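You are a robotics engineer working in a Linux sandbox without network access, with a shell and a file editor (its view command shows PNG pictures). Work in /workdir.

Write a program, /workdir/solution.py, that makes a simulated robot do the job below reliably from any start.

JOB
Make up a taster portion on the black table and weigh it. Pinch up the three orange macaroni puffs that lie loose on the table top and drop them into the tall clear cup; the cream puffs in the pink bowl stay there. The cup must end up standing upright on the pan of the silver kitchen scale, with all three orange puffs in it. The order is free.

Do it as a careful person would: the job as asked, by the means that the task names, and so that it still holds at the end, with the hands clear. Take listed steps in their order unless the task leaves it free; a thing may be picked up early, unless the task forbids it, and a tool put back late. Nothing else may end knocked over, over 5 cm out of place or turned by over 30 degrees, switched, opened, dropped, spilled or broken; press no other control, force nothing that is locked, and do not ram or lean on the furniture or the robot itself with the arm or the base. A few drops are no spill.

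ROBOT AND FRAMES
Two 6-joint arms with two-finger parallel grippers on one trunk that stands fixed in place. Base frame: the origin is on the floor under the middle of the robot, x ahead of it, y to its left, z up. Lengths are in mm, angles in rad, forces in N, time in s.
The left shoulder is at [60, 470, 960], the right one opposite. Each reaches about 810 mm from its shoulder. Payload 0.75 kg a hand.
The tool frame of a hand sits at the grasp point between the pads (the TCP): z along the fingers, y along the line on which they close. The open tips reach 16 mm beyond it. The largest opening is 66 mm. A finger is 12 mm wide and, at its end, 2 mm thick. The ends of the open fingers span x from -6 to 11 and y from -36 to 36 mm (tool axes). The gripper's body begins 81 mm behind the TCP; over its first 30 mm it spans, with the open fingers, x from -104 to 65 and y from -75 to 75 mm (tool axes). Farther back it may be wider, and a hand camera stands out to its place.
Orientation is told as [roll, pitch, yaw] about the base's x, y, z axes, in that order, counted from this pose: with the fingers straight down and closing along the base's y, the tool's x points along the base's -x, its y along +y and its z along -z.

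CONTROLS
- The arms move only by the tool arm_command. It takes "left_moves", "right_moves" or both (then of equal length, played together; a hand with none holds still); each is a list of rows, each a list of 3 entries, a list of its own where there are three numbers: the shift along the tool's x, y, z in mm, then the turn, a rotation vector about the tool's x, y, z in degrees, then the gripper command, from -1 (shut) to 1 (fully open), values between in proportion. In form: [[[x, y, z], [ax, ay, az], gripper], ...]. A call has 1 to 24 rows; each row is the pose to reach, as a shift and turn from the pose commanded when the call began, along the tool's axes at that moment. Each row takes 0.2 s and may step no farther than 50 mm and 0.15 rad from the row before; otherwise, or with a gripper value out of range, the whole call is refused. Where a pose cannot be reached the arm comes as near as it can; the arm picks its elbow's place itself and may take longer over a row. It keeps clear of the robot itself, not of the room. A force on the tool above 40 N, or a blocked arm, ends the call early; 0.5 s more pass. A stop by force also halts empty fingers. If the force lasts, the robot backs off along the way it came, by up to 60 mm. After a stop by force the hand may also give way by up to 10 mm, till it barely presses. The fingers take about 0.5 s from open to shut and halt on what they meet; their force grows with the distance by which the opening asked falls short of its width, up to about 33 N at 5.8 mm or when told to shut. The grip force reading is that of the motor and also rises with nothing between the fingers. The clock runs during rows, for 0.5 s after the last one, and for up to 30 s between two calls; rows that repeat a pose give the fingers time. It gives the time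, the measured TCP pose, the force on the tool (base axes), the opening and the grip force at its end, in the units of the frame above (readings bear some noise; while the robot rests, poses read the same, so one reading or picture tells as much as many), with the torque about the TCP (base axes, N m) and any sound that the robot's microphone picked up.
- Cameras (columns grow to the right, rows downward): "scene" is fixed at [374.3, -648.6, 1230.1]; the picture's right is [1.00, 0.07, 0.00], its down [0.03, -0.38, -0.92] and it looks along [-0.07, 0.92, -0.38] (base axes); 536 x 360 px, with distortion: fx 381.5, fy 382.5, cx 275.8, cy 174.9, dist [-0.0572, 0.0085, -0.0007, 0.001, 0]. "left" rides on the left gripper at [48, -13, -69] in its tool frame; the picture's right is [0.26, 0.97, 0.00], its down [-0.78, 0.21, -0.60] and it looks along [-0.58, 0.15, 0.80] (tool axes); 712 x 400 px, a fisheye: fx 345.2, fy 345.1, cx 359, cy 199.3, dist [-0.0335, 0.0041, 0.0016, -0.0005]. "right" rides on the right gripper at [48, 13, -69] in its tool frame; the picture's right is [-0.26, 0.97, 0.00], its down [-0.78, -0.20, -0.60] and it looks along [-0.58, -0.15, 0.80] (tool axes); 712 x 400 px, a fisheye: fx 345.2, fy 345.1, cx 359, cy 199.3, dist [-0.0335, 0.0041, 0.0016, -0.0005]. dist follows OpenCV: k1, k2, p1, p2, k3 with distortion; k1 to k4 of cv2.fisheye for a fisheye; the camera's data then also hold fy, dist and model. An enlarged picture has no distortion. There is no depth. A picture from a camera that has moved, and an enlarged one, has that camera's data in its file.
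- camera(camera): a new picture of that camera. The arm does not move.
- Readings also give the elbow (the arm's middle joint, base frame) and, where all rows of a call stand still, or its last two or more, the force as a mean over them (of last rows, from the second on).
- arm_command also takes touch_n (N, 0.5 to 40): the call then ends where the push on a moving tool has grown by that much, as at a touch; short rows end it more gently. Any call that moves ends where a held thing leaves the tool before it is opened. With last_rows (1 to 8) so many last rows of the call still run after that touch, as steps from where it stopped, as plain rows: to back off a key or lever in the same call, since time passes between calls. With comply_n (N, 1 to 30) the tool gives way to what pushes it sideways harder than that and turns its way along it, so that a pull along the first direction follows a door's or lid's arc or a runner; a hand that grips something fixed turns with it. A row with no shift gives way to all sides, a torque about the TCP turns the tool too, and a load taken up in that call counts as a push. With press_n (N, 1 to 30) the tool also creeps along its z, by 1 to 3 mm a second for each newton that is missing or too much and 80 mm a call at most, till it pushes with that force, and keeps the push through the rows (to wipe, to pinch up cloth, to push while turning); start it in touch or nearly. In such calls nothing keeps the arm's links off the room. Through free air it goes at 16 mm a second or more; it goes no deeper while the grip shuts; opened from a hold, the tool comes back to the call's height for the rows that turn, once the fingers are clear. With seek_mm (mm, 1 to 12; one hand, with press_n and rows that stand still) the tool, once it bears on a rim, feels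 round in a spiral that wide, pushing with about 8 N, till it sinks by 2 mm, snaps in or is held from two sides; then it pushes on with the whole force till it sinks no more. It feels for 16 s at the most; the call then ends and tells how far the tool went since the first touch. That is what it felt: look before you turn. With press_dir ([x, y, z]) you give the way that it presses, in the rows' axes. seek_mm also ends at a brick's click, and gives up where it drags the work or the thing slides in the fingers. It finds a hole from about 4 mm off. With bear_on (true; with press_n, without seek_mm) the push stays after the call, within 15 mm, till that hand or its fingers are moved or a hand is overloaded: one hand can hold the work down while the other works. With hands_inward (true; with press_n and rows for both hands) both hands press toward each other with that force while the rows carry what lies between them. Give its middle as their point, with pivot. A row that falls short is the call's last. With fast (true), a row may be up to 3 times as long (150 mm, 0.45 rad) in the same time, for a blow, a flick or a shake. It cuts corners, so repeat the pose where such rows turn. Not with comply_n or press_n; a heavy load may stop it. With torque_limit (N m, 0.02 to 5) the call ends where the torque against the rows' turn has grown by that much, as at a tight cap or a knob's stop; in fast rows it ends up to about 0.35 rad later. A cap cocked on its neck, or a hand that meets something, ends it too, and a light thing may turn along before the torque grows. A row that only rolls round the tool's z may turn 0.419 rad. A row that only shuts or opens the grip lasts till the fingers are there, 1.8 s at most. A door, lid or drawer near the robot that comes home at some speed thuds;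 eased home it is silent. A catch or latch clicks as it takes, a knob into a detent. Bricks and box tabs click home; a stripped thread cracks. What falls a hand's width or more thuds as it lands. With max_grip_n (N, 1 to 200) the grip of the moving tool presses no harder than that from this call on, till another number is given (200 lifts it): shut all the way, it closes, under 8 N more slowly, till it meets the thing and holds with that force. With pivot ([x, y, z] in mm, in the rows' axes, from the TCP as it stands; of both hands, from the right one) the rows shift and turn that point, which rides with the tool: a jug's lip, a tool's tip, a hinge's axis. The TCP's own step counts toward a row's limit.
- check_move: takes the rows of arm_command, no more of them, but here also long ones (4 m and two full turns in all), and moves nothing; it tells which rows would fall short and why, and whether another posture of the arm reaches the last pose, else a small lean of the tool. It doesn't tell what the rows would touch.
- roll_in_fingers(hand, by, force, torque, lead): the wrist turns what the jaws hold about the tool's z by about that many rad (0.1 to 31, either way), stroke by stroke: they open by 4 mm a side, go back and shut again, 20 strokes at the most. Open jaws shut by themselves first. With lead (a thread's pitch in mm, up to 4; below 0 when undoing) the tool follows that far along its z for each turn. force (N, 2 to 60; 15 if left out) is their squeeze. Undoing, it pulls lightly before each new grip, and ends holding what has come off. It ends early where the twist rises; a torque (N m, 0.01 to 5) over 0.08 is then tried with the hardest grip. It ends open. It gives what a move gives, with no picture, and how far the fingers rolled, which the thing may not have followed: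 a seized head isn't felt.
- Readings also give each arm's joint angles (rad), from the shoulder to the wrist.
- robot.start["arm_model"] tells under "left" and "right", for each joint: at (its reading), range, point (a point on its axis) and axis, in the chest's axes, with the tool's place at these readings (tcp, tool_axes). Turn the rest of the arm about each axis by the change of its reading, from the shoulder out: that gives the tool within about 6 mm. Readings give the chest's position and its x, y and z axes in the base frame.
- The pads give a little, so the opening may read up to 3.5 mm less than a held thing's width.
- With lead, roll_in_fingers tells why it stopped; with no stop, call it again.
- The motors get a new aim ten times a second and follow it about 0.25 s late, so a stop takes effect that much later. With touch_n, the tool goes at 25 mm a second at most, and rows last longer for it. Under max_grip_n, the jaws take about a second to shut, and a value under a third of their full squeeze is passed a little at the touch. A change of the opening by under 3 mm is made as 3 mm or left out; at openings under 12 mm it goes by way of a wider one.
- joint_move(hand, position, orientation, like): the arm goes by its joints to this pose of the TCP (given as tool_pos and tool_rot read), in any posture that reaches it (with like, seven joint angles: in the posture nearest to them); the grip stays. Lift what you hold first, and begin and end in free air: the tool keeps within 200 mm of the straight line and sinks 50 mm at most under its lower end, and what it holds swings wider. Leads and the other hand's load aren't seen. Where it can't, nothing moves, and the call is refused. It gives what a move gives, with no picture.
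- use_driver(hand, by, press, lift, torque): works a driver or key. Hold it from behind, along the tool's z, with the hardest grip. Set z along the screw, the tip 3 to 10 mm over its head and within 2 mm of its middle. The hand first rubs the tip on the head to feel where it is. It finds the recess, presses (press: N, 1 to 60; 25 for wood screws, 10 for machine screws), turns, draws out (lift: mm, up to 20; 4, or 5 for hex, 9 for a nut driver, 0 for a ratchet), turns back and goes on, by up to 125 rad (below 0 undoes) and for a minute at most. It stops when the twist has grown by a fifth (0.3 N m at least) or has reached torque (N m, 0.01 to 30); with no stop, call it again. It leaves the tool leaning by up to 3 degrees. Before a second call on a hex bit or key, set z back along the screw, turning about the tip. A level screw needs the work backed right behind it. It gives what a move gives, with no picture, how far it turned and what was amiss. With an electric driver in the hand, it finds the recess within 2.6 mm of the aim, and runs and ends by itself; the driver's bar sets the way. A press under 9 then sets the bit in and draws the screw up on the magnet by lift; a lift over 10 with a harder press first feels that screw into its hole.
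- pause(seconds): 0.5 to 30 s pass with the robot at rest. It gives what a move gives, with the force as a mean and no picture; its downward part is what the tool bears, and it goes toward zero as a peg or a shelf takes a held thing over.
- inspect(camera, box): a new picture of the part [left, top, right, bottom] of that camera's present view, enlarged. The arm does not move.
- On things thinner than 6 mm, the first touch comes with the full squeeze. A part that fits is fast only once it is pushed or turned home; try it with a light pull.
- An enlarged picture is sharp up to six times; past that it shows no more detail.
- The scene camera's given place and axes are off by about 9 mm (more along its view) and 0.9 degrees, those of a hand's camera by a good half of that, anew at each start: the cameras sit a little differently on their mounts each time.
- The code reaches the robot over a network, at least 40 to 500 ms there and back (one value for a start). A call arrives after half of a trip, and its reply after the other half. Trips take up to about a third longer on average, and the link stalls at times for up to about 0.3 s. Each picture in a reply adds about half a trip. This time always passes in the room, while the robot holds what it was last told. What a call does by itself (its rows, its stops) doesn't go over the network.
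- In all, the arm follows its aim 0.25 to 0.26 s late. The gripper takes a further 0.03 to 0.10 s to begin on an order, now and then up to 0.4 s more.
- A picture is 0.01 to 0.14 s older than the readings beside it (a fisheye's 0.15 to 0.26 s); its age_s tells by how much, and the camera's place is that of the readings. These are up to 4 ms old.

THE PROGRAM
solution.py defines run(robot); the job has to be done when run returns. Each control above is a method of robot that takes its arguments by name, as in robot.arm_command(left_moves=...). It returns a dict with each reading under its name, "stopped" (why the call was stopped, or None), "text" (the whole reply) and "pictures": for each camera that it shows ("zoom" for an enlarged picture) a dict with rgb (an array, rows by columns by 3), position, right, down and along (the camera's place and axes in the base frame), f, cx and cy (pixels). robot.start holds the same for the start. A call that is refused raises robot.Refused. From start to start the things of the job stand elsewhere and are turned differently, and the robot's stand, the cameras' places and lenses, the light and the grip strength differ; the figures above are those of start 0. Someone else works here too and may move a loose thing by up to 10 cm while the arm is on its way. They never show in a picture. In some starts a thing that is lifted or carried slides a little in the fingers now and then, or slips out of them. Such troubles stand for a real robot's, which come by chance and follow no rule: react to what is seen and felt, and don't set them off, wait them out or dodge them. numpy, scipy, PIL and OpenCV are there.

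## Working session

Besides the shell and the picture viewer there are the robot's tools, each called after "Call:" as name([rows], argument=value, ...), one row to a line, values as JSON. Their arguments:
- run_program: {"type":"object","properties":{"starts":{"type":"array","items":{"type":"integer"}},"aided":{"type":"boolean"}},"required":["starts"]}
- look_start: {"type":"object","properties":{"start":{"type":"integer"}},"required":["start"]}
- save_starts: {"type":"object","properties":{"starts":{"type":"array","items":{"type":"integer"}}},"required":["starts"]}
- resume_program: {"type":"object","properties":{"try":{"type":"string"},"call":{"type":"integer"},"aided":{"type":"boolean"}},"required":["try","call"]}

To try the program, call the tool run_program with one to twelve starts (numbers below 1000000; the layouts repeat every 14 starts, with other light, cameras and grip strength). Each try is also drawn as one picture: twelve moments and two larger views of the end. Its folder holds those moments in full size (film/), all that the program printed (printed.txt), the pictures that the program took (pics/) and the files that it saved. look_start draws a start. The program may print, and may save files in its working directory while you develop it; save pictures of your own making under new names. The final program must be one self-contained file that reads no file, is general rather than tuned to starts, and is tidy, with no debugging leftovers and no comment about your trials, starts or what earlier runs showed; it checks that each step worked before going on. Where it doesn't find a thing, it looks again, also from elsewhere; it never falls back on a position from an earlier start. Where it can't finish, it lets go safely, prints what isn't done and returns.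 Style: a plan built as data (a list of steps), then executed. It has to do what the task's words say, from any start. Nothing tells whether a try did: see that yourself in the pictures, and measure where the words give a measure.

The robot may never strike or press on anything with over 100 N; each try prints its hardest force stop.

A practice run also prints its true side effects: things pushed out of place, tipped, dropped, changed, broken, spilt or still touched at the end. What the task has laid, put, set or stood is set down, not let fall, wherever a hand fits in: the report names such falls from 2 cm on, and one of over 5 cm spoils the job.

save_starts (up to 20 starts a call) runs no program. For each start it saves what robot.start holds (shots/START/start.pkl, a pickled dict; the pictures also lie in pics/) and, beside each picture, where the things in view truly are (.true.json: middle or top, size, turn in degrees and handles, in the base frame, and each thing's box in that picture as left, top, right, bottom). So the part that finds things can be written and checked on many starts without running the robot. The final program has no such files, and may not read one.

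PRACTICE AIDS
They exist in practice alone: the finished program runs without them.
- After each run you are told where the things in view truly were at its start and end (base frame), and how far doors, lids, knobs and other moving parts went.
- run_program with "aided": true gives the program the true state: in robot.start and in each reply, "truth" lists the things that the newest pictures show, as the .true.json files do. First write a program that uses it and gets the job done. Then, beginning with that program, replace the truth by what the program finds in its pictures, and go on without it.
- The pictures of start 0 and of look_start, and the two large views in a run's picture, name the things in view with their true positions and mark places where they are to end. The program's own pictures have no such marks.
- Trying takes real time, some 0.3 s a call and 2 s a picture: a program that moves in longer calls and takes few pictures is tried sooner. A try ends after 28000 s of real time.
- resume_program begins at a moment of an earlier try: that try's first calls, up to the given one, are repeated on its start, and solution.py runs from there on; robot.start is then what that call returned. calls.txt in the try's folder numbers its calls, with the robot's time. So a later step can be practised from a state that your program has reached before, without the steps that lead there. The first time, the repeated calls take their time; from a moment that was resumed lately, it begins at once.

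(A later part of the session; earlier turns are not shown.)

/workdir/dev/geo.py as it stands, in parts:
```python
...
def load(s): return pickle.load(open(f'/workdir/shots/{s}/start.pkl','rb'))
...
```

```bash
cd /workdir; df -h . | tail -1; mkdir -p src; cat > src/10_core.py <<'E'
import cv2
import numpy as np
from scipy import ndimage
from scipy.optimize import least_squares
from scipy.spatial import cKDTree
from scipy.spatial.transform import Rotation

HANDS = ("left", "right")
UP = np.array([0.0, 0.0, 1.0])
FINGERS_DOWN = np.diag([-1.0, 1.0, -1.0])
JOINTS = [0, 1, 3, 4, 5, 6]      # the third joint of the readings is a dummy
FULL_OPENING = 66.0


class Trouble(Exception):
    """A step did not work."""


# ---------------------------------------------------------------- geometry

def turn(vector):
    return cv2.Rodrigues(np.asarray(vector, float))[0]


def turn_vector(matrix):
    return Rotation.from_matrix(matrix).as_rotvec()


def unit(v):
    v = np.asarray(v, float)
    return v / np.maximum(np.linalg.norm(v, axis=-1, keepdims=True), 1e-12)


def angle_between(a, b):
    return np.degrees(np.arccos(np.clip(unit(a) @ unit(b), -1, 1)))


def attitude(yaw, tilt, bank=0.0):
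    """Tool axes: the fingers point down and by tilt (degrees) toward the heading yaw."""
    return Rotation.from_euler("ZYX", [yaw, -tilt, bank], degrees=True).as_matrix() @ FINGERS_DOWN


# ---------------------------------------------------------------- arms

class Arm:
    """One arm: its kinematics, its calibration and its friction-compensated moves."""

    def __init__(self, link, hand):
        self.link, self.hand = link, hand
        start = link.robot.start
        model = start["arm_model"][hand]
        chest, axes = np.array(start["chest position"]), np.array(start["chest axes"]).T
        self.home = np.array(model["at"])[JOINTS]
        self.limits = np.array(model["range"])[JOINTS]
        self.points = np.array(model["point"])[JOINTS] @ axes.T + chest
        self.axes = unit(np.array(model["axis"])[JOINTS] @ axes.T)
        self.home_tcp = axes @ model["tcp"] + chest
        self.home_rot = Rotation.from_matrix(axes @ np.array(model["tool_axes"]).T).as_matrix()
        self.shoulder = self.points[1]
        self.side = np.sign(self.shoulder[1])
        self.offset = np.zeros(6)        # true joint angles less those read
        self.mount = np.zeros(6)         # the camera's true place on the hand less the given one
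        self.opening = FULL_OPENING
        self.command = None              # joint angles last commanded

    def chain(self, q):
        """TCP, tool axes, joint axes and joint points at these joint angles."""
        rot, shift = np.eye(3), np.zeros(3)
        axes, points = np.empty((6, 3)), np.empty((6, 3))
        for i in range(6):
            axes[i], points[i] = rot @ self.axes[i], rot @ self.points[i] + shift
            rot = rot @ turn(self.axes[i] * (q[i] - self.home[i]))
            shift = points[i] - rot @ self.points[i]
        return rot @ self.home_tcp + shift, rot @ self.home_rot, axes, points

    def solve(self, pos, rot, q):
        """Joint angles near q that give this pose, or None."""
        q = np.array(q, float)
        scale = np.array([1, 1, 1, 200, 200, 200.0])
        for _ in range(40):
            p, r, axes, points = self.chain(q)
            miss = np.r_[pos - p, turn_vector(rot @ r.T)] * scale
            if np.abs(miss).max() < 0.01:
                return q
            jac = np.vstack([np.cross(axes, p - points).T, axes.T]) * scale[:, None]
            step = np.linalg.solve(jac.T @ jac + 4 * np.eye(6), jac.T @ miss)
            q += step * min(1.0, 0.4 / np.abs(step).max())
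        return None

    def reading(self, name):
        return self.link.state[f"{self.hand}_{name}"]

    def joints(self):
        """The joint angles as read, refined by the pose as read."""
        rough = np.array(self.reading("joint angles"))[JOINTS]
        rot = Rotation.from_euler("xyz", self.reading("tool_rot")).as_matrix() @ FINGERS_DOWN
        fine = self.solve(np.array(self.reading("tool_pos")), rot, rough)
        return fine if fine is not None and np.abs(fine - rough).max() < 0.05 else rough

    def pose(self):
        """The true TCP and tool axes."""
        return self.chain(self.joints() + self.offset)[:2]

    def dead_band(self, q):
        """By how much the command leads each joint as it moves down and up its range."""
        tcp, _, axes, points = self.chain(q)
        lever = np.abs(np.cross(0.6 * points[4] + 0.4 * tcp - points, UP) * axes).sum(1)
        low = -np.array([2, 3 + 0.082 * lever[1], 0.048 * lever[2], 3, 5, 3]) / 1000
        return low, np.array([2, -3, 0.5, 2, 2, 3]) / 1000

    def anchor(self):
        """Command the pose that the arm has, so that the command is known again."""
        q = self.joints()
        q = q + np.mean(self.dead_band(q), axis=0)
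        pos, rot = self.chain(q)[:2]
        self.link.call("joint_move", hand=self.hand, position=pos.tolist(),
                       orientation=Rotation.from_matrix(rot @ FINGERS_DOWN).as_euler("xyz").tolist(),
                       like=np.insert(q, 2, 0.0).tolist())
        self.command = q

    def send(self, path, **options):
        """Command these joint angles row by row."""
        for first in range(0, len(path), 24):
            part = path[first:first + 24]
            pos, rot = self.chain(self.command)[:2]
            rows = []
            for q in part:
                p, r = self.chain(q)[:2]
                rows.append([(rot.T @ (p - pos)).tolist(), np.degrees(turn_vector(rot.T @ r)).tolist(),
                             float(2 * self.opening / FULL_OPENING - 1)])
            reply = self.link.call("arm_command", **{self.hand + "_moves": rows}, **options)
            self.command = part[-1]
            if reply["stopped"]:
                self.anchor()
                raise Trouble(f"the {self.hand} arm was stopped: {reply['stopped']}")

    def trace(self, goals, step, start=None):
        """True joint angles along straight lines through the goal poses, or None."""
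        q = self.joints() + self.offset if start is None else start
        pos, rot = self.chain(q)[:2]
        path = []
        for goal_pos, goal_rot in goals:
            swing = turn_vector(goal_rot @ rot.T)
            count = int(np.ceil(max(np.linalg.norm(goal_pos - pos), 330 * np.linalg.norm(swing), 0.1) / step))
            for part in np.arange(1, count + 1) / count:
                q = self.solve(pos + part * (goal_pos - pos), turn(part * swing) @ rot, q)
                if q is None:
                    return None
                path.append(q)
            pos, rot = goal_pos, goal_rot
        return path

    def move(self, *goals, step=24.0, within=None):
        """Go through the goal poses; with within (mm), correct the arrival till it is that near."""
        for _ in range(4):
            path = self.trace(goals, step)
            if path is None:
                raise Trouble(f"the {self.hand} arm cannot reach {np.round(goals[-1][0])}")
            at = self.joints()
            lead = self.command - at
            held = lead.copy() if np.abs(path[-1] - self.offset - at).max() < 0.05 else None
            rows = []
            for q in np.array(path) - self.offset:
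                low, high = self.dead_band(q)
                if held is not None:
                    low, high = np.minimum(low, held), np.maximum(high, held)
                rising, falling = q > at + 0.001, q < at - 0.001
                lead = np.where(rising, high, np.where(falling, low, np.clip(lead, low, high)))
                at = np.where(rising | falling, q, at)
                rows.append(at + lead)
            self.send(rows + rows[-1:] * 2)
            if within is None or np.linalg.norm(self.pose()[0] - goals[-1][0]) < within:
                return
            goals = goals[-1:]

    def grip(self, opening, force=200.0, wait=3):
        """Open or shut the fingers where they are; gives the opening reached."""
        self.opening = opening
        self.send([self.command] * wait, max_grip_n=force)
        return self.reading("grip_width")


class Link:
    """The robot, with its latest readings."""

    def __init__(self, robot):
        self.robot, self.state = robot, dict(robot.start)

    def call(self, control, **arguments):
        try:
            reply = getattr(self.robot, control)(**arguments)
        except self.robot.Refused as refusal:
            raise Trouble(f"{control} was refused: {refusal}") from refusal
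        self.state.update(reply)
        return reply


# ---------------------------------------------------------------- cameras

class View:
    """A picture of a hand camera, with the camera's calibrated pose."""

    def __init__(self, arm, picture):
        self.arm, self.picture, self.rgb = arm, picture, picture["rgb"]
        self.q, self.opening = arm.joints(), arm.reading("grip_width")
        self.focal = np.array([picture["f"], picture.get("fy", picture["f"])], float)
        self.middle = np.array([picture["cx"], picture["cy"]], float)
        self.dist = np.array(picture["dist"], float)[:4]
        tcp, rot = arm.chain(self.q)[:2]
        given = np.array([picture["right"], picture["down"], picture["along"]], float).T
        self.on_hand = rot.T @ (picture["position"] - tcp), rot.T @ Rotation.from_matrix(given).as_matrix()
        self.update()

    def placed(self, offset, mount):
        tcp, rot = self.arm.chain(self.q + offset)[:2]
        return tcp + rot @ (self.on_hand[0] + mount[:3]), rot @ turn(mount[3:]) @ self.on_hand[1]

    def update(self):
        self.pos, self.rot = self.placed(self.arm.offset, self.arm.mount)
        self.tcp, self.tool = self.arm.chain(self.q + self.arm.offset)[:2]

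    def bend(self, angle):
        return 1 + sum(k * angle ** (2 * i + 2) for i, k in enumerate(self.dist))

    def project(self, points):
        local = (np.asarray(points, float) - self.pos) @ self.rot
        across = np.hypot(local[..., 0], local[..., 1]) + 1e-9
        angle = np.arctan2(across, local[..., 2])
        angle = np.minimum(angle, 1.7)
        return local[..., :2] * (angle * self.bend(angle) / across)[..., None] * self.focal + self.middle

    def local_rays(self, pixels):
        xy = (np.asarray(pixels, float) - self.middle) / self.focal
        bent = np.linalg.norm(xy, axis=-1) + 1e-9
        angle = bent
        for _ in range(8):
            angle = bent / self.bend(angle)
        return np.concatenate([xy * (np.sin(angle) / bent)[..., None], np.cos(angle)[..., None]], axis=-1)

    def rays(self, pixels):
        return self.local_rays(pixels) @ self.rot.T

    def on_level(self, pixels, height):
        """Where these pixels' rays meet the level plane at this height."""
        rays = self.rays(pixels)
        return self.pos + rays * ((height - self.pos[2]) / np.minimum(rays[..., 2], -1e-3))[..., None]
E
cat > src/rec.py <<'E'


class Recorder:
    def __init__(self, robot):
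        self._r=robot; self.start=robot.start; self.Refused=robot.Refused; self.log=[]
    def __getattr__(self,name):
        def f(**kw):
            r=getattr(self._r,name)(**kw); self.log.append((name,kw,r)); return r
        return f
    def save(self):
        import pickle; pickle.dump((self.start,self.log),open('log.pkl','wb'))
E
cat > /tmp/body.py <<'E'
SURVEY=[(300,130,1040,0,0,0),(250,60,1000,-35,-5,15),(300,30,1000,25,25,0),(380,-20,1000,65,35,0),(430,130,1000,105,5,15),(400,170,1000,150,15,20),(330,220,1000,50,-18,0),(260,230,1080,10,10,-25)]
def go(robot):
    link=Link(robot); arms={h:Arm(link,h) for h in HANDS}
    for a in arms.values(): a.anchor()
    park=lambda a:(np.array([280,a.side*330,1100.]),attitude(-a.side*20,0))
    arms['right'].move(park(arms['right']))
    for h in HANDS:
        a=arms[h]
        for x,y,z,yaw,tilt,bank in SURVEY:
            g=(np.array([x,a.side*y,z],float),attitude(-a.side*yaw,tilt,-a.side*bank))
            try: a.move(g)
            except Trouble as e: print(e); continue
            print(h,np.round(a.pose()[0]-g[0],1),np.round(np.degrees(turn_vector(a.pose()[1]@g[1].T)),1),a.reading('ft_force'),np.round(a.joints(),2))
            link.call('camera',camera=h)
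        sc=np.array([t for t in robot.start['truth'] if t['name']=='kitchen scale'][0]['centre'])
        if h=='left': p=sc+[-25,15,110]; R=attitude(-10,5)
        else: p=sc+[-30,-70,100]; R=attitude(55,25)
        a.move((p+[0,0,170],R),(p,R)); link.call('camera',camera=h)
        for d in [(3,0,0),(0,3,0),(0,0,3),(-6,-6,0),(2,2,-8)]:
            p=p+d; n=len(robot.log); a.move((p,R),within=1.2); print('  fine',len(robot.log)-n,np.round(a.pose()[0]-p,1))
        a.grip(30); link.call('camera',camera=h); a.grip(66)
        a.move((p+[0,0,170],R),park(a))
def run(robot):
    r=Recorder(robot)
    try: go(r)
    finally: r.save()
E
cat src/10_core.py src/rec.py /tmp/body.py > solution.py
cat > dev/fake.py <<'E'
# kinematic stand-in for dry runs
import pickle,sys,numpy as np,json
sys.path.insert(0,'/workdir')
import solution as S
class Fake:
    class Refused(Exception): pass
    def __init__(s,n):
        s.start=pickle.load(open(f'/workdir/shots/{n}/start.pkl','rb')); s.st=dict(s.start)
        s.start['truth']=json.load(open(f'/workdir/shots/{n}/pics/000_scene.true.json'))['things']
        l=S.Link(s); s.a={h:S.Arm(l,h) for h in S.HANDS}; s.q={h:s.a[h].joints() for h in S.HANDS}; s.rows=0
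    def set(s,h,p,R):
        q=s.a[h].solve(p,R,s.q[h]); assert q is not None; s.q[h]=q
        assert (q>s.a[h].limits[:,0]).all() and (q<s.a[h].limits[:,1]).all(),q
        s.st[h+'_tool_pos']=p; s.st[h+'_tool_rot']=S.Rotation.from_matrix(R@S.FINGERS_DOWN).as_euler('xyz'); s.st[h+'_joint angles']=np.insert(q,2,0)
    def joint_move(s,hand,position,orientation,like):
        s.set(hand,np.array(position),S.Rotation.from_euler('xyz',orientation).as_matrix()@S.FINGERS_DOWN); return dict(s.st)
    def arm_command(s,**k):
        for h in S.HANDS:
            if h+'_moves' in k:
                p,R=s.a[h].chain(s.q[h])[:2]; d0=np.zeros(3);r0=np.eye(3)
                for d,w,g in k[h+'_moves']:
                    r=S.turn(np.radians(w)); assert np.linalg.norm(d-d0)<50 and np.linalg.norm(S.turn_vector(r@r0.T))<0.15,(d-d0,S.turn_vector(r@r0.T))
                    d0,r0=np.array(d),r; s.set(h,p+R@d0,R@r); s.rows+=1
        return dict(s.st)
    def camera(s,camera): return {'pictures':{camera:s.start['pictures'][camera]},'stopped':None}
if __name__=='__main__':
    import os; os.chdir('/tmp'); f=Fake(int(sys.argv[1])); S.run(f); print(f.rows*0.2)
E
time python3 dev/fake.py 0 | grep -v fine
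```

```text
/dev/vda        252G  1.5G   80G   2% /
left [-0.2 -0.9  1.1] [-0.3 -0.3  0.1] [0.2, -0.3, 0.4] [ 0.96  0.19  1.39 -0.    1.56  0.96]
left [-0.7  0.7 17. ] [-2.1 -1.2  0. ] [0.2, -0.3, 0.4] [1.12 0.11 1.61 0.05 1.11 1.73]
left [ 1.1 -4.4  7.5] [-1.1 -0.7 -0.4] [0.2, -0.3, 0.4] [ 1.19  0.28  1.44 -0.33  1.09  0.85]
left [ 3.2 -2.9  9.2] [-1.2 -0.8  0. ] [0.2, -0.3, 0.4] [ 0.96  0.41  1.29  0.14  0.81 -0.24]
left [2.1 0.3 4.9] [-0.4 -0.8 -0. ] [0.2, -0.3, 0.4] [ 0.67  0.74  0.65  0.19  1.95 -1.12]
left [-2.3  1.4 19.9] [-1.4 -1.9 -0.3] [0.2, -0.3, 0.4] [ 0.68  0.64  0.8   0.11  2.08 -1.96]
left [-0.7  0.5 12.9] [-1.5 -1.8  0. ] [0.2, -0.3, 0.4] [ 0.77  0.22  1.47 -0.04  1.73 -0.11]
left [-0.8  1.5 12.9] [-2.1 -1.3  0.1] [0.2, -0.3, 0.4] [ 1.12 -0.05  1.59 -0.4   1.82  0.94]
right [0.3 2.5 5.6] [ 0.8 -0.4 -0.1] [0.1, 0.3, 0.0] [0.96 0.19 1.37 0.   1.56 0.96]
right [-0.7 -0.7 16.6] [ 2.1 -1.1 -0. ] [0.1, 0.3, 0.0] [1.12 0.11 1.61 0.05 1.11 1.73]
right [1.1 4.4 7.5] [ 1.1 -0.7  0.4] [0.1, 0.3, 0.0] [ 1.19  0.28  1.44 -0.33  1.09  0.85]
right [3.3 2.9 9.2] [ 1.2 -0.8 -0. ] [0.1, 0.3, 0.0] [ 0.96  0.41  1.29  0.14  0.81 -0.24]
right [ 2.1 -0.3  4.9] [ 0.4 -0.8  0. ] [0.1, 0.3, 0.0] [ 0.67  0.74  0.65  0.19  1.95 -1.12]
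right [-2.3 -1.4 19.9] [ 1.4 -1.9  0.3] [0.1, 0.3, 0.0] [ 0.68  0.64  0.8   0.11  2.08 -1.96]
right [-0.7 -0.5 12.9] [ 1.5 -1.8 -0. ] [0.1, 0.3, 0.0] [ 0.77  0.22  1.47 -0.04  1.73 -0.11]
right [-0.8 -1.5 12.9] [ 2.1 -1.3 -0.1] [0.1, 0.3, 0.0] [ 1.12 -0.05  1.59 -0.4   1.82  0.94]Traceback (most recent call last):
  File "/workdir/dev/fake.py", line 27, in <module>
    import os; os.chdir('/tmp'); f=Fake(int(sys.argv[1])); S.run(f); print(f.rows*0.2)
                                                           ~~~~~^^^
  File "/workdir/solution.py", line 282, in run
    try: go(r)
         ~~^^^
  File "/workdir/solution.py", line 279, in go
    a.move((p+[0,0,170],R),park(a))
    ~~~~~~^^^^^^^^^^^^^^^^^^^^^^^^^
  File "/workdir/solution.py", line 171, in move
    self.send(rows + rows[-1:] * 2)
    ~~~~~~~~~^^^^^^^^^^^^^^^^^^^^^^
  File "/workdir/solution.py", line 131, in send
    reply = self.link.call("arm_command", **{self.hand + "_moves": rows}, **options)
  File "/workdir/solution.py", line 191, in call
    reply = getattr(self.robot, control)(**arguments)
  File "/workdir/solution.py", line 254, in f
    r=getattr(self._r,name)(**kw); self.log.append((name,kw,r)); return r
  File "/workdir/dev/fake.py", line 22, in arm_command
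    r=S.turn(np.radians(w)); assert np.linalg.norm(d-d0)<50 and np.linalg.norm(S.turn_vector(r@r0.T))<0.15,(d-d0,S.turn_vector(r@r0.T))
                                    ^^^^^^^^^^^^^^^^^^^^^^^^^^^^^^^^^^^^^^^^^^^^^^^^^^^^^^^^^^^^^^^^^^^^^^
AssertionError: (array([-31.26071759,   1.32508812, -47.06074475]), array([-0.00811458, -0.0607433 ,  0.0019945 ]))

real	0m1.088s
user	0m1.048s
sys	0m0.105s
```

```bash
cd /workdir; python3 - <<'E'
s=open('src/10_core.py').read()
s=s.replace('''    def send(self, path, **options):
        """Command these joint angles row by row."""
        for first in''','''    def send(self, stations, **options):
        """Command these joint angles row by row."""
        path = []
        for before, after in zip([self.command] + stations, stations):
            (p0, r0), (p1, r1) = self.chain(before)[:2], self.chain(after)[:2]
            count = 1 + int(max(np.linalg.norm(p1 - p0) / 42, np.linalg.norm(turn_vector(r1 @ r0.T)) / 0.13))
            path += list(np.linspace(before, after, count + 1)[1:])
        for first in''')
open('src/10_core.py','w').write(s)
E
cat src/10_core.py src/rec.py /tmp/body.py > solution.py; python3 dev/fake.py 0 | tail -1;python3 dev/fake.py 12 | tail -1; python3 dev/fake.py 9 | tail -1
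```

```text
85.4
right [-0.8 -1.5 12.9] [ 2.1 -1.3 -0.1] [-0.8, -1.1, -0.1] [ 1.12 -0.05  1.59 -0.4   1.82  0.94]
88.0
Traceback (most recent call last):
  File "/workdir/dev/fake.py", line 27, in <module>
    import os; os.chdir('/tmp'); f=Fake(int(sys.argv[1])); S.run(f); print(f.rows*0.2)
                                                           ~~~~~^^^
  File "/workdir/solution.py", line 287, in run
    try: go(r)
         ~~^^^
  File "/workdir/solution.py", line 280, in go
    a.move((p+[0,0,170],R),(p,R)); link.call('camera',camera=h)
    ~~~~~~^^^^^^^^^^^^^^^^^^^^^^^
  File "/workdir/solution.py", line 163, in move
    raise Trouble(f"the {self.hand} arm cannot reach {np.round(goals[-1][0])}")
solution.Trouble: the right arm cannot reach [350. 110. 829.]
```

Call:
run_program(starts=[2,6,8,12], aided=true)

```text
start 2: the program ran to its end; ended at 130 s after 71 calls; force stops 0; side effects: none; picture: runs/006_start2/film.png
truly, at the start (base frame, mm): macaroni puff middle [302.0, -120.0, 728.0], turned 147.0 degrees; clear cup middle [598.0, 115.0, 795.0], turned -88.0 degrees; macaroni puff middle [336.0, -163.0, 728.0], turned 11.0 degrees; macaroni puff middle [447.0, -182.0, 728.0], turned -177.0 degrees; kitchen scale pan top [380.0, 98.0, 738.0], turned 0.0 degrees; kitchen scale middle [380.0, 80.0, 729.0], turned 0.0 degrees; clear tub middle [344.0, 258.0, 752.0], turned -89.0 degrees; zip bag middle [314.0, 252.0, 725.0]; kitchen scale tare button middle [435.0, -6.0, 739.0], slid to -0.0 (shut 0.0, open 2.0); zip bag middle [340.0, 258.0, 725.0]; zip bag middle [294.0, 264.0, 724.0]; zip bag middle [295.0, 268.0, 726.0]; fan rotor middle [577.0, -141.0, 825.0], turned to -0.0 degrees (shut 0.0, open 360.0); fan head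 middle [579.0, -143.0, 822.0], turned to 42.0 degrees (shut 0.0, open 60.0); zip bag middle [345.0, 270.0, 727.0]; zip bag middle [382.0, 273.0, 725.0]
truly, at the end (base frame, mm): macaroni puff middle [302.0, -120.0, 728.0], turned 147.0 degrees; clear cup middle [598.0, 115.0, 795.0], turned -88.0 degrees; macaroni puff middle [336.0, -163.0, 728.0], turned 11.0 degrees; macaroni puff middle [447.0, -182.0, 728.0], turned -177.0 degrees; kitchen scale pan top [380.0, 98.0, 738.0], turned 0.0 degrees; snack bag middle [366.0, 630.0, 944.0], turned 88.0 degrees; box front flap middle [612.0, 351.0, 927.0], turned to -0.0 degrees (shut 0.0, open 170.0); pink bowl middle [338.0, 470.0, 764.0], turned -90.0 degrees; macaroni puff middle [318.0, 389.0, 731.0], turned -70.0 degrees; clear tub middle [344.0, 258.0, 752.0], turned -89.0 degrees; macaroni puff middle [302.0, 397.0, 731.0], turned -65.0 degrees; macaroni puff middle [290.0, 408.0, 731.0], turned -28.0 degrees; macaroni puff middle [319.0, 405.0, 732.0], turned 86.0 degrees; macaroni puff middle [280.0, 422.0, 731.0], turned 28.0 degrees; macaroni puff middle [353.0, 387.0, 731.0], turned -45.0 degrees; zip bag middle [295.0, 268.0, 726.0]
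truly, parts that move: kitchen scale tare button slides from 0 (shut) to 2 (open) mm: -0 at the start, -0 to -0 on the way, -0 at the end; fan rotor turns from 0 (shut) to 360 (open) degrees: -0 at the start, -0 to -0 on the way, -0 at the end; fan head turns from 0 (shut) to 60 (open) degrees: 42 at the start, 42 to 42 on the way, 42 at the end; box front flap turns from 0 (shut) to 170 (open) degrees: -0 at the start, -0 to -0 on the way, -0 at the end; fan switch slides from 0 (shut) to 14 (open) mm: 0 at the start, 0 to 0 on the way, 0 at the end
left [ 0.7 -0.2 -0.1] [-0.  -0.   0.1] [10.3, -16.7, 6.4] [0.95 0.2  1.38 0.   1.56 0.96]
left [1.  0.7 1.2] [-0.2  0.2  0.1] [10.0, -15.4, 3.9] [1.11 0.15 1.61 0.06 1.11 1.72]
left [-0.   0.4 -0.5] [0.1 0.1 0. ] [2.8, -4.0, 6.9] [ 1.19  0.28  1.46 -0.33  1.1   0.85]
left [-0.3 -0.4 -0.6] [ 0.  -0.3  0. ] [-12.8, 16.1, -4.4] [ 0.96  0.42  1.31  0.13  0.81 -0.24]
left [ 0.6 -0.8 -2.5] [ 0.  -0.1  0.2] [-25.8, 19.0, -11.5] [ 0.67  0.74  0.66  0.19  1.94 -1.12]
left [ 0.7  1.4 -0.1] [0.3 0.  0.1] [25.8, -20.0, 7.2] [ 0.68  0.68  0.8   0.11  2.08 -1.95]
left [ 0.6 -0.3 -0.5] [-0.1 -0.3  0.2] [10.4, -9.9, 1.0] [ 0.76  0.25  1.47 -0.04  1.73 -0.11]
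left [ 0.4 -0.4 -0.1] [-0.2  0.1 -0. ] [0.6, 1.4, -9.4] [ 1.12 -0.02  1.6  -0.39  1.81  0.93]
  fine 2 [ 0.1  0.6 -0.7]
  fine 2 [ 0.3  0.4 -0.2]
  fine 1 [-0.2  0.4 -0.3]
  fine 1 [-0.1 -0.2  0.5]
  fine 4 [ 0.7 -2.4  2.9]
right [-0.9  0.5 -0.6] [-0.1 -0.2  0.2] [-10.1, -16.2, -8.1] [ 0.96  0.19  1.39 -0.    1.56  0.96]
right [1.  0.7 0.3] [0.3 0.1 0.2] [8.9, 14.8, 3.6] [1.11 0.15 1.61 0.05 1.11 1.71]
right [-0.1  0.3  0.5] [ 0.1  0.2 -0.1] [1.4, 3.7, 8.0] [ 1.19  0.28  1.45 -0.32  1.1   0.85]
right [ 1.8  0.2 -0.7] [ 0.1 -0.2  0.1] [-11.7, -16.1, -5.6] [ 0.95  0.42  1.31  0.14  0.81 -0.25]
right [ 0.9  0.1 -1.7] [-0.   0.1 -0.2] [-27.1, -19.7, -9.9] [ 0.67  0.75  0.65  0.2   1.95 -1.12]
right [ 0.5 -0.6 -0.7] [-0.1 -0.  -0.1] [18.0, 12.8, 1.3] [ 0.68  0.68  0.8   0.12  2.08 -1.95]
right [ 2.1  0.9 -0.5] [ 0.3 -0.1 -0. ] [14.5, 12.9, 1.9] [ 0.76  0.26  1.46 -0.03  1.73 -0.11]
right [0.3 0.4 0.1] [ 0.   0.2 -0. ] [-0.7, -1.8, -10.9] [ 1.12 -0.02  1.6  -0.39  1.82  0.93]
  fine 4 [-0.9 -0.7 -2.6]
  fine 1 [-0.3 -0.  -0.5]
  fine 1 [-0.   0.4 -0.8]
  fine 3 [ 0.8 -0.1 -0.4]
  fine 1 [-0.3  0.2 -1. ]

start 6: the program ran to its end; ended at 126 s after 69 calls; force stops 0; side effects: none; picture: runs/006_start6/film.png
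truly, at the start (base frame, mm): macaroni puff middle [335.0, -168.0, 728.0], turned 9.0 degrees; clear cup middle [528.0, 55.0, 795.0], turned 0.0 degrees; macaroni puff middle [289.0, -124.0, 728.0], turned 8.0 degrees; macaroni puff middle [323.0, -70.0, 728.0], turned 157.0 degrees; kitchen scale pan top [380.0, 98.0, 738.0], turned 0.0 degrees; fan rotor middle [577.0, -141.0, 825.0], turned to -0.0 degrees (shut 0.0, open 360.0); fan head middle [579.0, -143.0, 822.0], turned to 42.0 degrees (shut 0.0, open 60.0); kitchen scale tare button middle [435.0, -6.0, 739.0], slid to -0.0 (shut 0.0, open 2.0); kitchen scale middle [380.0, 80.0, 729.0], turned 0.0 degrees; clear tub middle [344.0, 258.0, 752.0], turned -89.0 degrees; zip bag middle [314.0, 252.0, 725.0]; zip bag middle [295.0, 268.0, 726.0]; zip bag middle [294.0, 264.0, 724.0]; zip bag middle [340.0, 258.0, 725.0]; desk fan middle [607.0, -171.0, 777.0], turned -136.0 degrees; zip bag middle [345.0, 270.0, 727.0]
truly, at the end (base frame, mm): macaroni puff middle [335.0, -168.0, 728.0], turned 9.0 degrees; clear cup middle [528.0, 55.0, 795.0], turned 0.0 degrees; macaroni puff middle [289.0, -124.0, 728.0], turned 8.0 degrees; macaroni puff middle [323.0, -70.0, 728.0], turned 157.0 degrees; kitchen scale pan top [380.0, 98.0, 738.0], turned 0.0 degrees; clear tub middle [344.0, 258.0, 752.0], turned -89.0 degrees; box front flap middle [612.0, 351.0, 927.0], turned to -0.0 degrees (shut 0.0, open 170.0); macaroni puff middle [318.0, 389.0, 731.0], turned -70.0 degrees; macaroni puff middle [302.0, 397.0, 731.0], turned -65.0 degrees; pink bowl middle [338.0, 470.0, 764.0], turned -90.0 degrees; macaroni puff middle [290.0, 408.0, 731.0], turned -28.0 degrees; macaroni puff middle [319.0, 405.0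, 732.0], turned 86.0 degrees; zip bag middle [295.0, 268.0, 726.0]; macaroni puff middle [307.0, 414.0, 732.0], turned 67.0 degrees; macaroni puff middle [353.0, 387.0, 731.0], turned -45.0 degrees; macaroni puff middle [280.0, 422.0, 731.0], turned 28.0 degrees
truly, parts that move: fan rotor turns from 0 (shut) to 360 (open) degrees: -0 at the start, -0 to -0 on the way, -0 at the end; fan head turns from 0 (shut) to 60 (open) degrees: 42 at the start, 42 to 42 on the way, 42 at the end; kitchen scale tare button slides from 0 (shut) to 2 (open) mm: -0 at the start, -0 to -0 on the way, -0 at the end; box front flap turns from 0 (shut) to 170 (open) degrees: -0 at the start, -0 to -0 on the way, -0 at the end; fan switch slides from 0 (shut) to 14 (open) mm: 0 at the start, 0 to 0 on the way, 0 at the end
left [ 0.2 -0.5 -0.4] [-0.2 -0.1 -0.1] [0.7, -1.8, 6.8] [0.96 0.19 1.39 0.   1.55 0.95]
left [ 0.1  0.3 -0.5] [-0. -0.  0.] [7.8, -15.9, 4.2] [1.12 0.15 1.61 0.05 1.11 1.72]
left [-0.1 -1.8  1.5] [-0.  -0.1  0. ] [-4.6, 10.8, -0.4] [ 1.19  0.28  1.45 -0.33  1.1   0.86]
left [-0.9 -1.1  0.5] [ 0.1 -0.   0.1] [-10.6, 14.2, -2.9] [ 0.96  0.42  1.31  0.13  0.82 -0.23]
left [-0.5 -0.2 -0.1] [-0.1  0.   0.2] [-24.0, 17.8, -9.9] [ 0.67  0.73  0.67  0.2   1.94 -1.12]
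left [ 0.8 -0.1 -0.2] [0.  0.  0.2] [20.2, -17.4, 3.0] [ 0.68  0.68  0.8   0.12  2.08 -1.95]
left [ 0.4  0.1 -0.9] [ 0.1 -0.2 -0.2] [14.5, -13.0, 2.9] [ 0.77  0.25  1.47 -0.04  1.73 -0.11]
left [-0.7 -1.  -0.6] [-0.3 -0.1 -0.3] [2.1, -0.7, -7.4] [ 1.12 -0.02  1.61 -0.4   1.81  0.94]
  fine 3 [ 0.1 -0.1 -0.6]
  fine 1 [-0.4 -0.5  0. ]
  fine 3 [0.7 0.2 0. ]
  fine 1 [ 0.4 -1.   0.3]
  fine 3 [ 0.1 -0.4  1.1]
right [0.8 0.2 0.1] [ 0.2 -0.1  0.1] [-7.7, -11.5, -5.0] [0.95 0.19 1.39 0.   1.56 0.95]
right [ 0.3 -1.3  1.3] [ 0.1 -0.1 -0.1] [7.2, 12.8, 2.1] [1.12 0.14 1.61 0.05 1.11 1.73]
right [-0.3  1.4  0.1] [-0.1  0.1  0.1] [-5.0, -13.6, -2.7] [ 1.19  0.29  1.45 -0.33  1.1   0.85]
right [-0.2  1.  -0.4] [ 0.1 -0.2  0.1] [-10.7, -13.0, -0.8] [ 0.96  0.42  1.31  0.14  0.81 -0.24]
right [ 0.2 -0.1 -1.3] [-0.  0.  0.] [-21.3, -16.5, -9.1] [ 0.67  0.74  0.67  0.19  1.94 -1.12]
right [ 1.  -0.1 -2. ] [-0.2 -0.2 -0.4] [21.5, 16.6, 4.0] [ 0.68  0.68  0.81  0.11  2.07 -1.95]
right [ 0.2  0.5 -0.8] [ 0.2 -0.2  0.1] [10.6, 9.1, 0.4] [ 0.77  0.25  1.47 -0.03  1.73 -0.11]
right [-0.2  1.  -0.5] [0.4 0.1 0.2] [1.6, 0.5, -7.7] [ 1.12 -0.02  1.6  -0.39  1.81  0.93]
  fine 1 [-0.1  0.  -1.1]
  fine 2 [-0.5 -0.1  0.5]
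  fine 1 [-0.   0.8  0.4]
  fine 2 [ 0.  -0.3 -0.1]
  fine 1 [-0.5  0.7 -0.8]

start 8: the program ran to its end; ended at 132 s after 72 calls; force stops 0; side effects: none; picture: runs/006_start8/film.png
truly, at the start (base frame, mm): macaroni puff middle [326.0, -129.0, 728.0], turned 140.0 degrees; clear cup middle [637.0, 70.0, 795.0], turned 12.0 degrees; macaroni puff middle [283.0, -22.0, 728.0], turned -70.0 degrees; macaroni puff middle [444.0, -40.0, 728.0], turned -83.0 degrees; kitchen scale pan top [380.0, 148.0, 738.0], turned 0.0 degrees; kitchen scale middle [380.0, 130.0, 729.0], turned 0.0 degrees; fan rotor middle [577.0, -91.0, 825.0], turned to -0.0 degrees (shut 0.0, open 360.0); fan head middle [579.0, -93.0, 822.0], turned to 42.0 degrees (shut 0.0, open 60.0); clear tub middle [345.0, 308.0, 752.0], turned -89.0 degrees; zip bag middle [314.0, 302.0, 725.0]; zip bag middle [340.0, 308.0, 725.0]; kitchen scale tare button middle [435.0, 44.0, 739.0], slid to -0.0 (shut 0.0, open 2.0); zip bag middle [294.0, 314.0, 724.0]; zip bag middle [295.0, 318.0, 726.0]; zip bag middle [345.0, 320.0, 727.0]; zip bag middle [383.0, 323.0, 725.0]
truly, at the end (base frame, mm): macaroni puff middle [326.0, -129.0, 728.0], turned 140.0 degrees; clear cup middle [637.0, 70.0, 795.0], turned 12.0 degrees; macaroni puff middle [283.0, -22.0, 728.0], turned -70.0 degrees; macaroni puff middle [444.0, -40.0, 728.0], turned -83.0 degrees; kitchen scale pan top [380.0, 148.0, 738.0], turned 0.0 degrees; clear tub middle [345.0, 308.0, 752.0], turned -89.0 degrees; zip bag middle [295.0, 318.0, 726.0]; zip bag middle [294.0, 314.0, 724.0]; zip bag middle [314.0, 302.0, 725.0]; zip bag middle [340.0, 308.0, 725.0]; zip bag middle [345.0, 320.0, 727.0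]; box front flap middle [612.0, 401.0, 927.0], turned to -0.0 degrees (shut 0.0, open 170.0); macaroni puff middle [318.0, 439.0, 731.0], turned -70.0 degrees; macaroni puff middle [302.0, 447.0, 731.0], turned -65.0 degrees; zip bag middle [383.0, 323.0, 725.0]; macaroni puff middle [290.0, 458.0, 731.0], turned -28.0 degrees
truly, parts that move: fan rotor turns from 0 (shut) to 360 (open) degrees: -0 at the start, -0 to -0 on the way, -0 at the end; fan head turns from 0 (shut) to 60 (open) degrees: 42 at the start, 42 to 42 on the way, 42 at the end; kitchen scale tare button slides from 0 (shut) to 2 (open) mm: -0 at the start, -0 to -0 on the way, -0 at the end; box front flap turns from 0 (shut) to 170 (open) degrees: -0 at the start, -0 to -0 on the way, -0 at the end; fan switch slides from 0 (shut) to 14 (open) mm: 0 at the start, 0 to 0 on the way, 0 at the end
left [-0.1  0.1  0.3] [ 0.1  0.1 -0.1] [-9.1, 15.2, -5.8] [0.96 0.2  1.38 0.   1.56 0.95]
left [ 0.6 -0.4  0.2] [ 0.2 -0.1 -0. ] [9.8, -16.8, 2.8] [1.12 0.15 1.6  0.04 1.12 1.73]
left [-0.2  0.4 -0.2] [ 0.1 -0.  -0. ] [0.4, -0.4, 5.9] [ 1.19  0.28  1.46 -0.33  1.1   0.86]
left [-0.5  0.6 -0.7] [-0.1 -0.1  0.1] [-12.0, 15.8, -2.4] [ 0.96  0.41  1.32  0.14  0.81 -0.24]
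left [ 0.6  0.5 -1.6] [ 0.2 -0.   0.1] [-27.2, 20.0, -11.4] [ 0.67  0.74  0.66  0.19  1.94 -1.12]
left [ 1.  -0.5 -1.1] [ 0.3 -0.   0.2] [21.5, -16.3, 2.6] [ 0.68  0.69  0.79  0.12  2.08 -1.95]
left [ 0.7  0.  -0.6] [-0.2 -0.2 -0. ] [10.2, -8.5, 0.2] [ 0.76  0.25  1.47 -0.03  1.72 -0.11]
left [ 0.3 -0.6 -0.4] [-0.2 -0.  -0.2] [1.4, 0.0, -9.0] [ 1.12 -0.02  1.6  -0.4   1.81  0.93]
  fine 1 [ 0.1 -0.2 -0.1]
  fine 1 [-0.2  0.4 -0.9]
  fine 2 [ 0.2 -0.3  0.6]
  fine 2 [-0.4 -0.4  0.1]
  fine 1 [-0.1 -0.3  0.7]
right [-0.8 -0.2  0.2] [0.  0.3 0. ] [-7.9, -12.8, -6.4] [0.96 0.19 1.39 0.   1.56 0.95]
right [ 0.3 -0.6  0.1] [-0.   0.1 -0.1] [8.8, 15.8, 3.3] [1.12 0.15 1.61 0.05 1.11 1.72]
right [0.7 1.1 2. ] [0.5 0.  0. ] [-4.4, -9.8, 0.5] [ 1.18  0.28  1.46 -0.33  1.09  0.85]
right [0.4 0.3 0.3] [ 0.1 -0.1  0.1] [-10.9, -14.3, -3.5] [ 0.96  0.42  1.31  0.14  0.82 -0.25]
right [ 1.3 -0.4 -1.6] [-0.1  0.1 -0.1] [-22.8, -17.6, -8.9] [ 0.67  0.75  0.65  0.19  1.95 -1.12]
right [ 1.3 -0.4 -1.6] [-0.1  0.1  0. ] [22.2, 17.9, 2.9] [ 0.68  0.69  0.79  0.12  2.08 -1.96]
right [ 1.9  0.6 -1.3] [ 0.1 -0.2  0.2] [13.4, 11.7, 1.9] [ 0.76  0.26  1.47 -0.04  1.73 -0.11]
right [ 0.2  1.  -0.2] [ 0.1 -0.   0.2] [1.7, 1.1, -7.8] [ 1.12 -0.02  1.6  -0.4   1.81  0.93]
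  fine 1 [-0.6  0.6 -0.7]
  fine 1 [ 0.7 -0.4 -0.7]
  fine 4 [ 0.7 -0.2  0.2]
  fine 4 [ 0.2 -1.7 -2.7]
  fine 4 [1.5 1.1 2.3]

start 12: the program crashed; ended at 94 s after 56 calls; force stops 0; side effects: none; picture: runs/006_start12/film.png
truly, at the start (base frame, mm): macaroni puff middle [311.0, -83.0, 728.0], turned -65.0 degrees; clear cup middle [662.0, 149.0, 795.0], turned 136.0 degrees; macaroni puff middle [349.0, -91.0, 728.0], turned -179.0 degrees; macaroni puff middle [449.0, 7.0, 728.0], turned 166.0 degrees; kitchen scale pan top [380.0, 198.0, 738.0], turned 0.0 degrees; kitchen scale middle [380.0, 180.0, 729.0], turned 0.0 degrees; kitchen scale tare button middle [435.0, 94.0, 739.0], slid to -0.0 (shut 0.0, open 2.0); clear tub middle [345.0, 358.0, 752.0], turned -89.0 degrees; fan rotor middle [577.0, -41.0, 825.0], turned to -0.0 degrees (shut 0.0, open 360.0); zip bag middle [340.0, 358.0, 725.0]; zip bag middle [314.0, 352.0, 725.0]; fan head middle [579.0, -43.0, 822.0], turned to 42.0 degrees (shut 0.0, open 60.0); zip bag middle [294.0, 364.0, 724.0]; zip bag middle [295.0, 368.0, 726.0]; zip bag middle [345.0, 370.0, 727.0]; zip bag middle [383.0, 373.0, 725.0]
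truly, at the end (base frame, mm): macaroni puff middle [311.0, -83.0, 728.0], turned -65.0 degrees; clear cup middle [662.0, 149.0, 795.0], turned 136.0 degrees; macaroni puff middle [349.0, -91.0, 728.0], turned -179.0 degrees; macaroni puff middle [449.0, 7.0, 728.0], turned 166.0 degrees; kitchen scale pan top [380.0, 198.0, 738.0], turned 0.0 degrees; clear tub middle [345.0, 358.0, 752.0], turned -89.0 degrees; zip bag middle [295.0, 368.0, 726.0]; zip bag middle [314.0, 352.0, 725.0]; zip bag middle [294.0, 364.0, 724.0]; zip bag middle [340.0, 358.0, 725.0]; zip bag middle [345.0, 370.0, 727.0]; zip bag middle [383.0, 373.0, 725.0]; box front flap middle [612.0, 451.0, 927.0], turned to -0.0 degrees (shut 0.0, open 170.0); zip bag middle [390.0, 375.0, 724.0]; macaroni puff middle [318.0, 489.0, 731.0], turned -70.0 degrees; macaroni puff middle [354.0, 487.0, 731.0], turned -45.0 degrees
truly, parts that move: kitchen scale tare button slides from 0 (shut) to 2 (open) mm: -0 at the start, -0 to -0 on the way, -0 at the end; fan rotor turns from 0 (shut) to 360 (open) degrees: -0 at the start, -0 to -0 on the way, -0 at the end; fan head turns from 0 (shut) to 60 (open) degrees: 42 at the start, 42 to 42 on the way, 42 at the end; box front flap turns from 0 (shut) to 170 (open) degrees: -0 at the start, -0 to -0 on the way, -0 at the end; fan switch slides from 0 (shut) to 14 (open) mm: 0 at the start, 0 to 0 on the way, 0 at the end
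left [ 0.5 -0.4 -1.1] [ 0.  -0.2  0. ] [0.2, 1.0, 5.4] [ 0.96  0.19  1.39 -0.    1.56  0.96]
left [ 0.7  0.9 -1. ] [-0.1  0.1  0.1] [8.0, -13.5, 0.8] [1.11 0.15 1.62 0.05 1.11 1.72]
left [ 0.  -0.3 -0.3] [-0.  -0.1  0.1] [-6.1, 15.1, -1.9] [ 1.19  0.28  1.46 -0.33  1.09  0.86]
left [-2.1 -0.7 -0.9] [ 0.1 -0.  -0. ] [-11.9, 16.2, -3.7] [ 0.96  0.41  1.32  0.13  0.81 -0.23]
left [ 1.3 -0.2 -1.1] [ 0.1  0.1 -0. ] [-26.9, 21.1, -10.6] [ 0.67  0.75  0.65  0.19  1.95 -1.12]
left [ 0.1 -1.  -3.3] [0.2 0.1 0. ] [27.0, -21.3, 5.4] [ 0.68  0.69  0.8   0.12  2.07 -1.95]
left [ 1.9 -0.6 -1.5] [-0.1 -0.1 -0. ] [16.0, -13.7, 4.8] [ 0.76  0.26  1.47 -0.04  1.73 -0.11]
left [ 1.2 -0.3 -1. ] [-0.4 -0.1 -0. ] [2.8, -3.4, -6.7] [ 1.11 -0.02  1.61 -0.39  1.8   0.93]
  fine 4 [-0.6 -0.4 -1.2]
  fine 1 [-0.4 -0.2  0.5]
  fine 4 [-0.   1.  -1.2]
  fine 2 [-0.3 -0.9 -0.4]
  fine 2 [ 0.2 -0.2 -0.5]
right [ 2.3 -0.9 -0.1] [ 0.  -0.  -0.1] [-8.5, -13.0, -7.5] [0.95 0.2  1.38 0.   1.56 0.95]
right [ 1.1 -0.  -0. ] [ 0.2 -0.  -0. ] [8.4, 14.8, 3.4] [1.12 0.15 1.61 0.05 1.11 1.72]
right [0.2 1.5 1. ] [ 0.5 -0.1 -0. ] [-4.3, -11.2, -0.7] [ 1.19  0.28  1.46 -0.33  1.09  0.86]
right [-0.1  0.3 -0.7] [-0.3 -0.1  0.1] [-12.1, -14.2, -4.2] [ 0.96  0.42  1.31  0.13  0.82 -0.24]
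right [ 0.3  0.7 -1.1] [-0.2  0.1 -0.3] [-22.4, -17.0, -8.4] [ 0.67  0.75  0.65  0.19  1.95 -1.11]
right [ 0.6  1.1 -0.2] [ 0.1 -0.  -0.1] [21.8, 16.6, 3.1] [ 0.68  0.69  0.79  0.12  2.08 -1.95]
right [ 1.2  0.2 -0.6] [-0.  -0.3  0.1] [12.9, 11.5, 2.3] [ 0.77  0.26  1.47 -0.04  1.73 -0.11]
right [-0.7  0.3  1.9] [ 0.3 -0.   0.1] [2.8, 3.8, -4.1] [ 1.12 -0.02  1.6  -0.39  1.82  0.93]
Traceback (most recent call last):
  File "solution.py", line 287, in run
    try: go(r)
         ~~^^^
  File "solution.py", line 280, in go
    a.move((p+[0,0,170],R),(p,R)); link.call('camera',camera=h)
    ~~~~~~^^^^^^^^^^^^^^^^^^^^^^^
  File "solution.py", line 163, in move
    raise Trouble(f"the {self.hand} arm cannot reach {np.round(goals[-1][0])}")
<run_path>.Trouble: the right arm cannot reach [350. 110. 829.]
```

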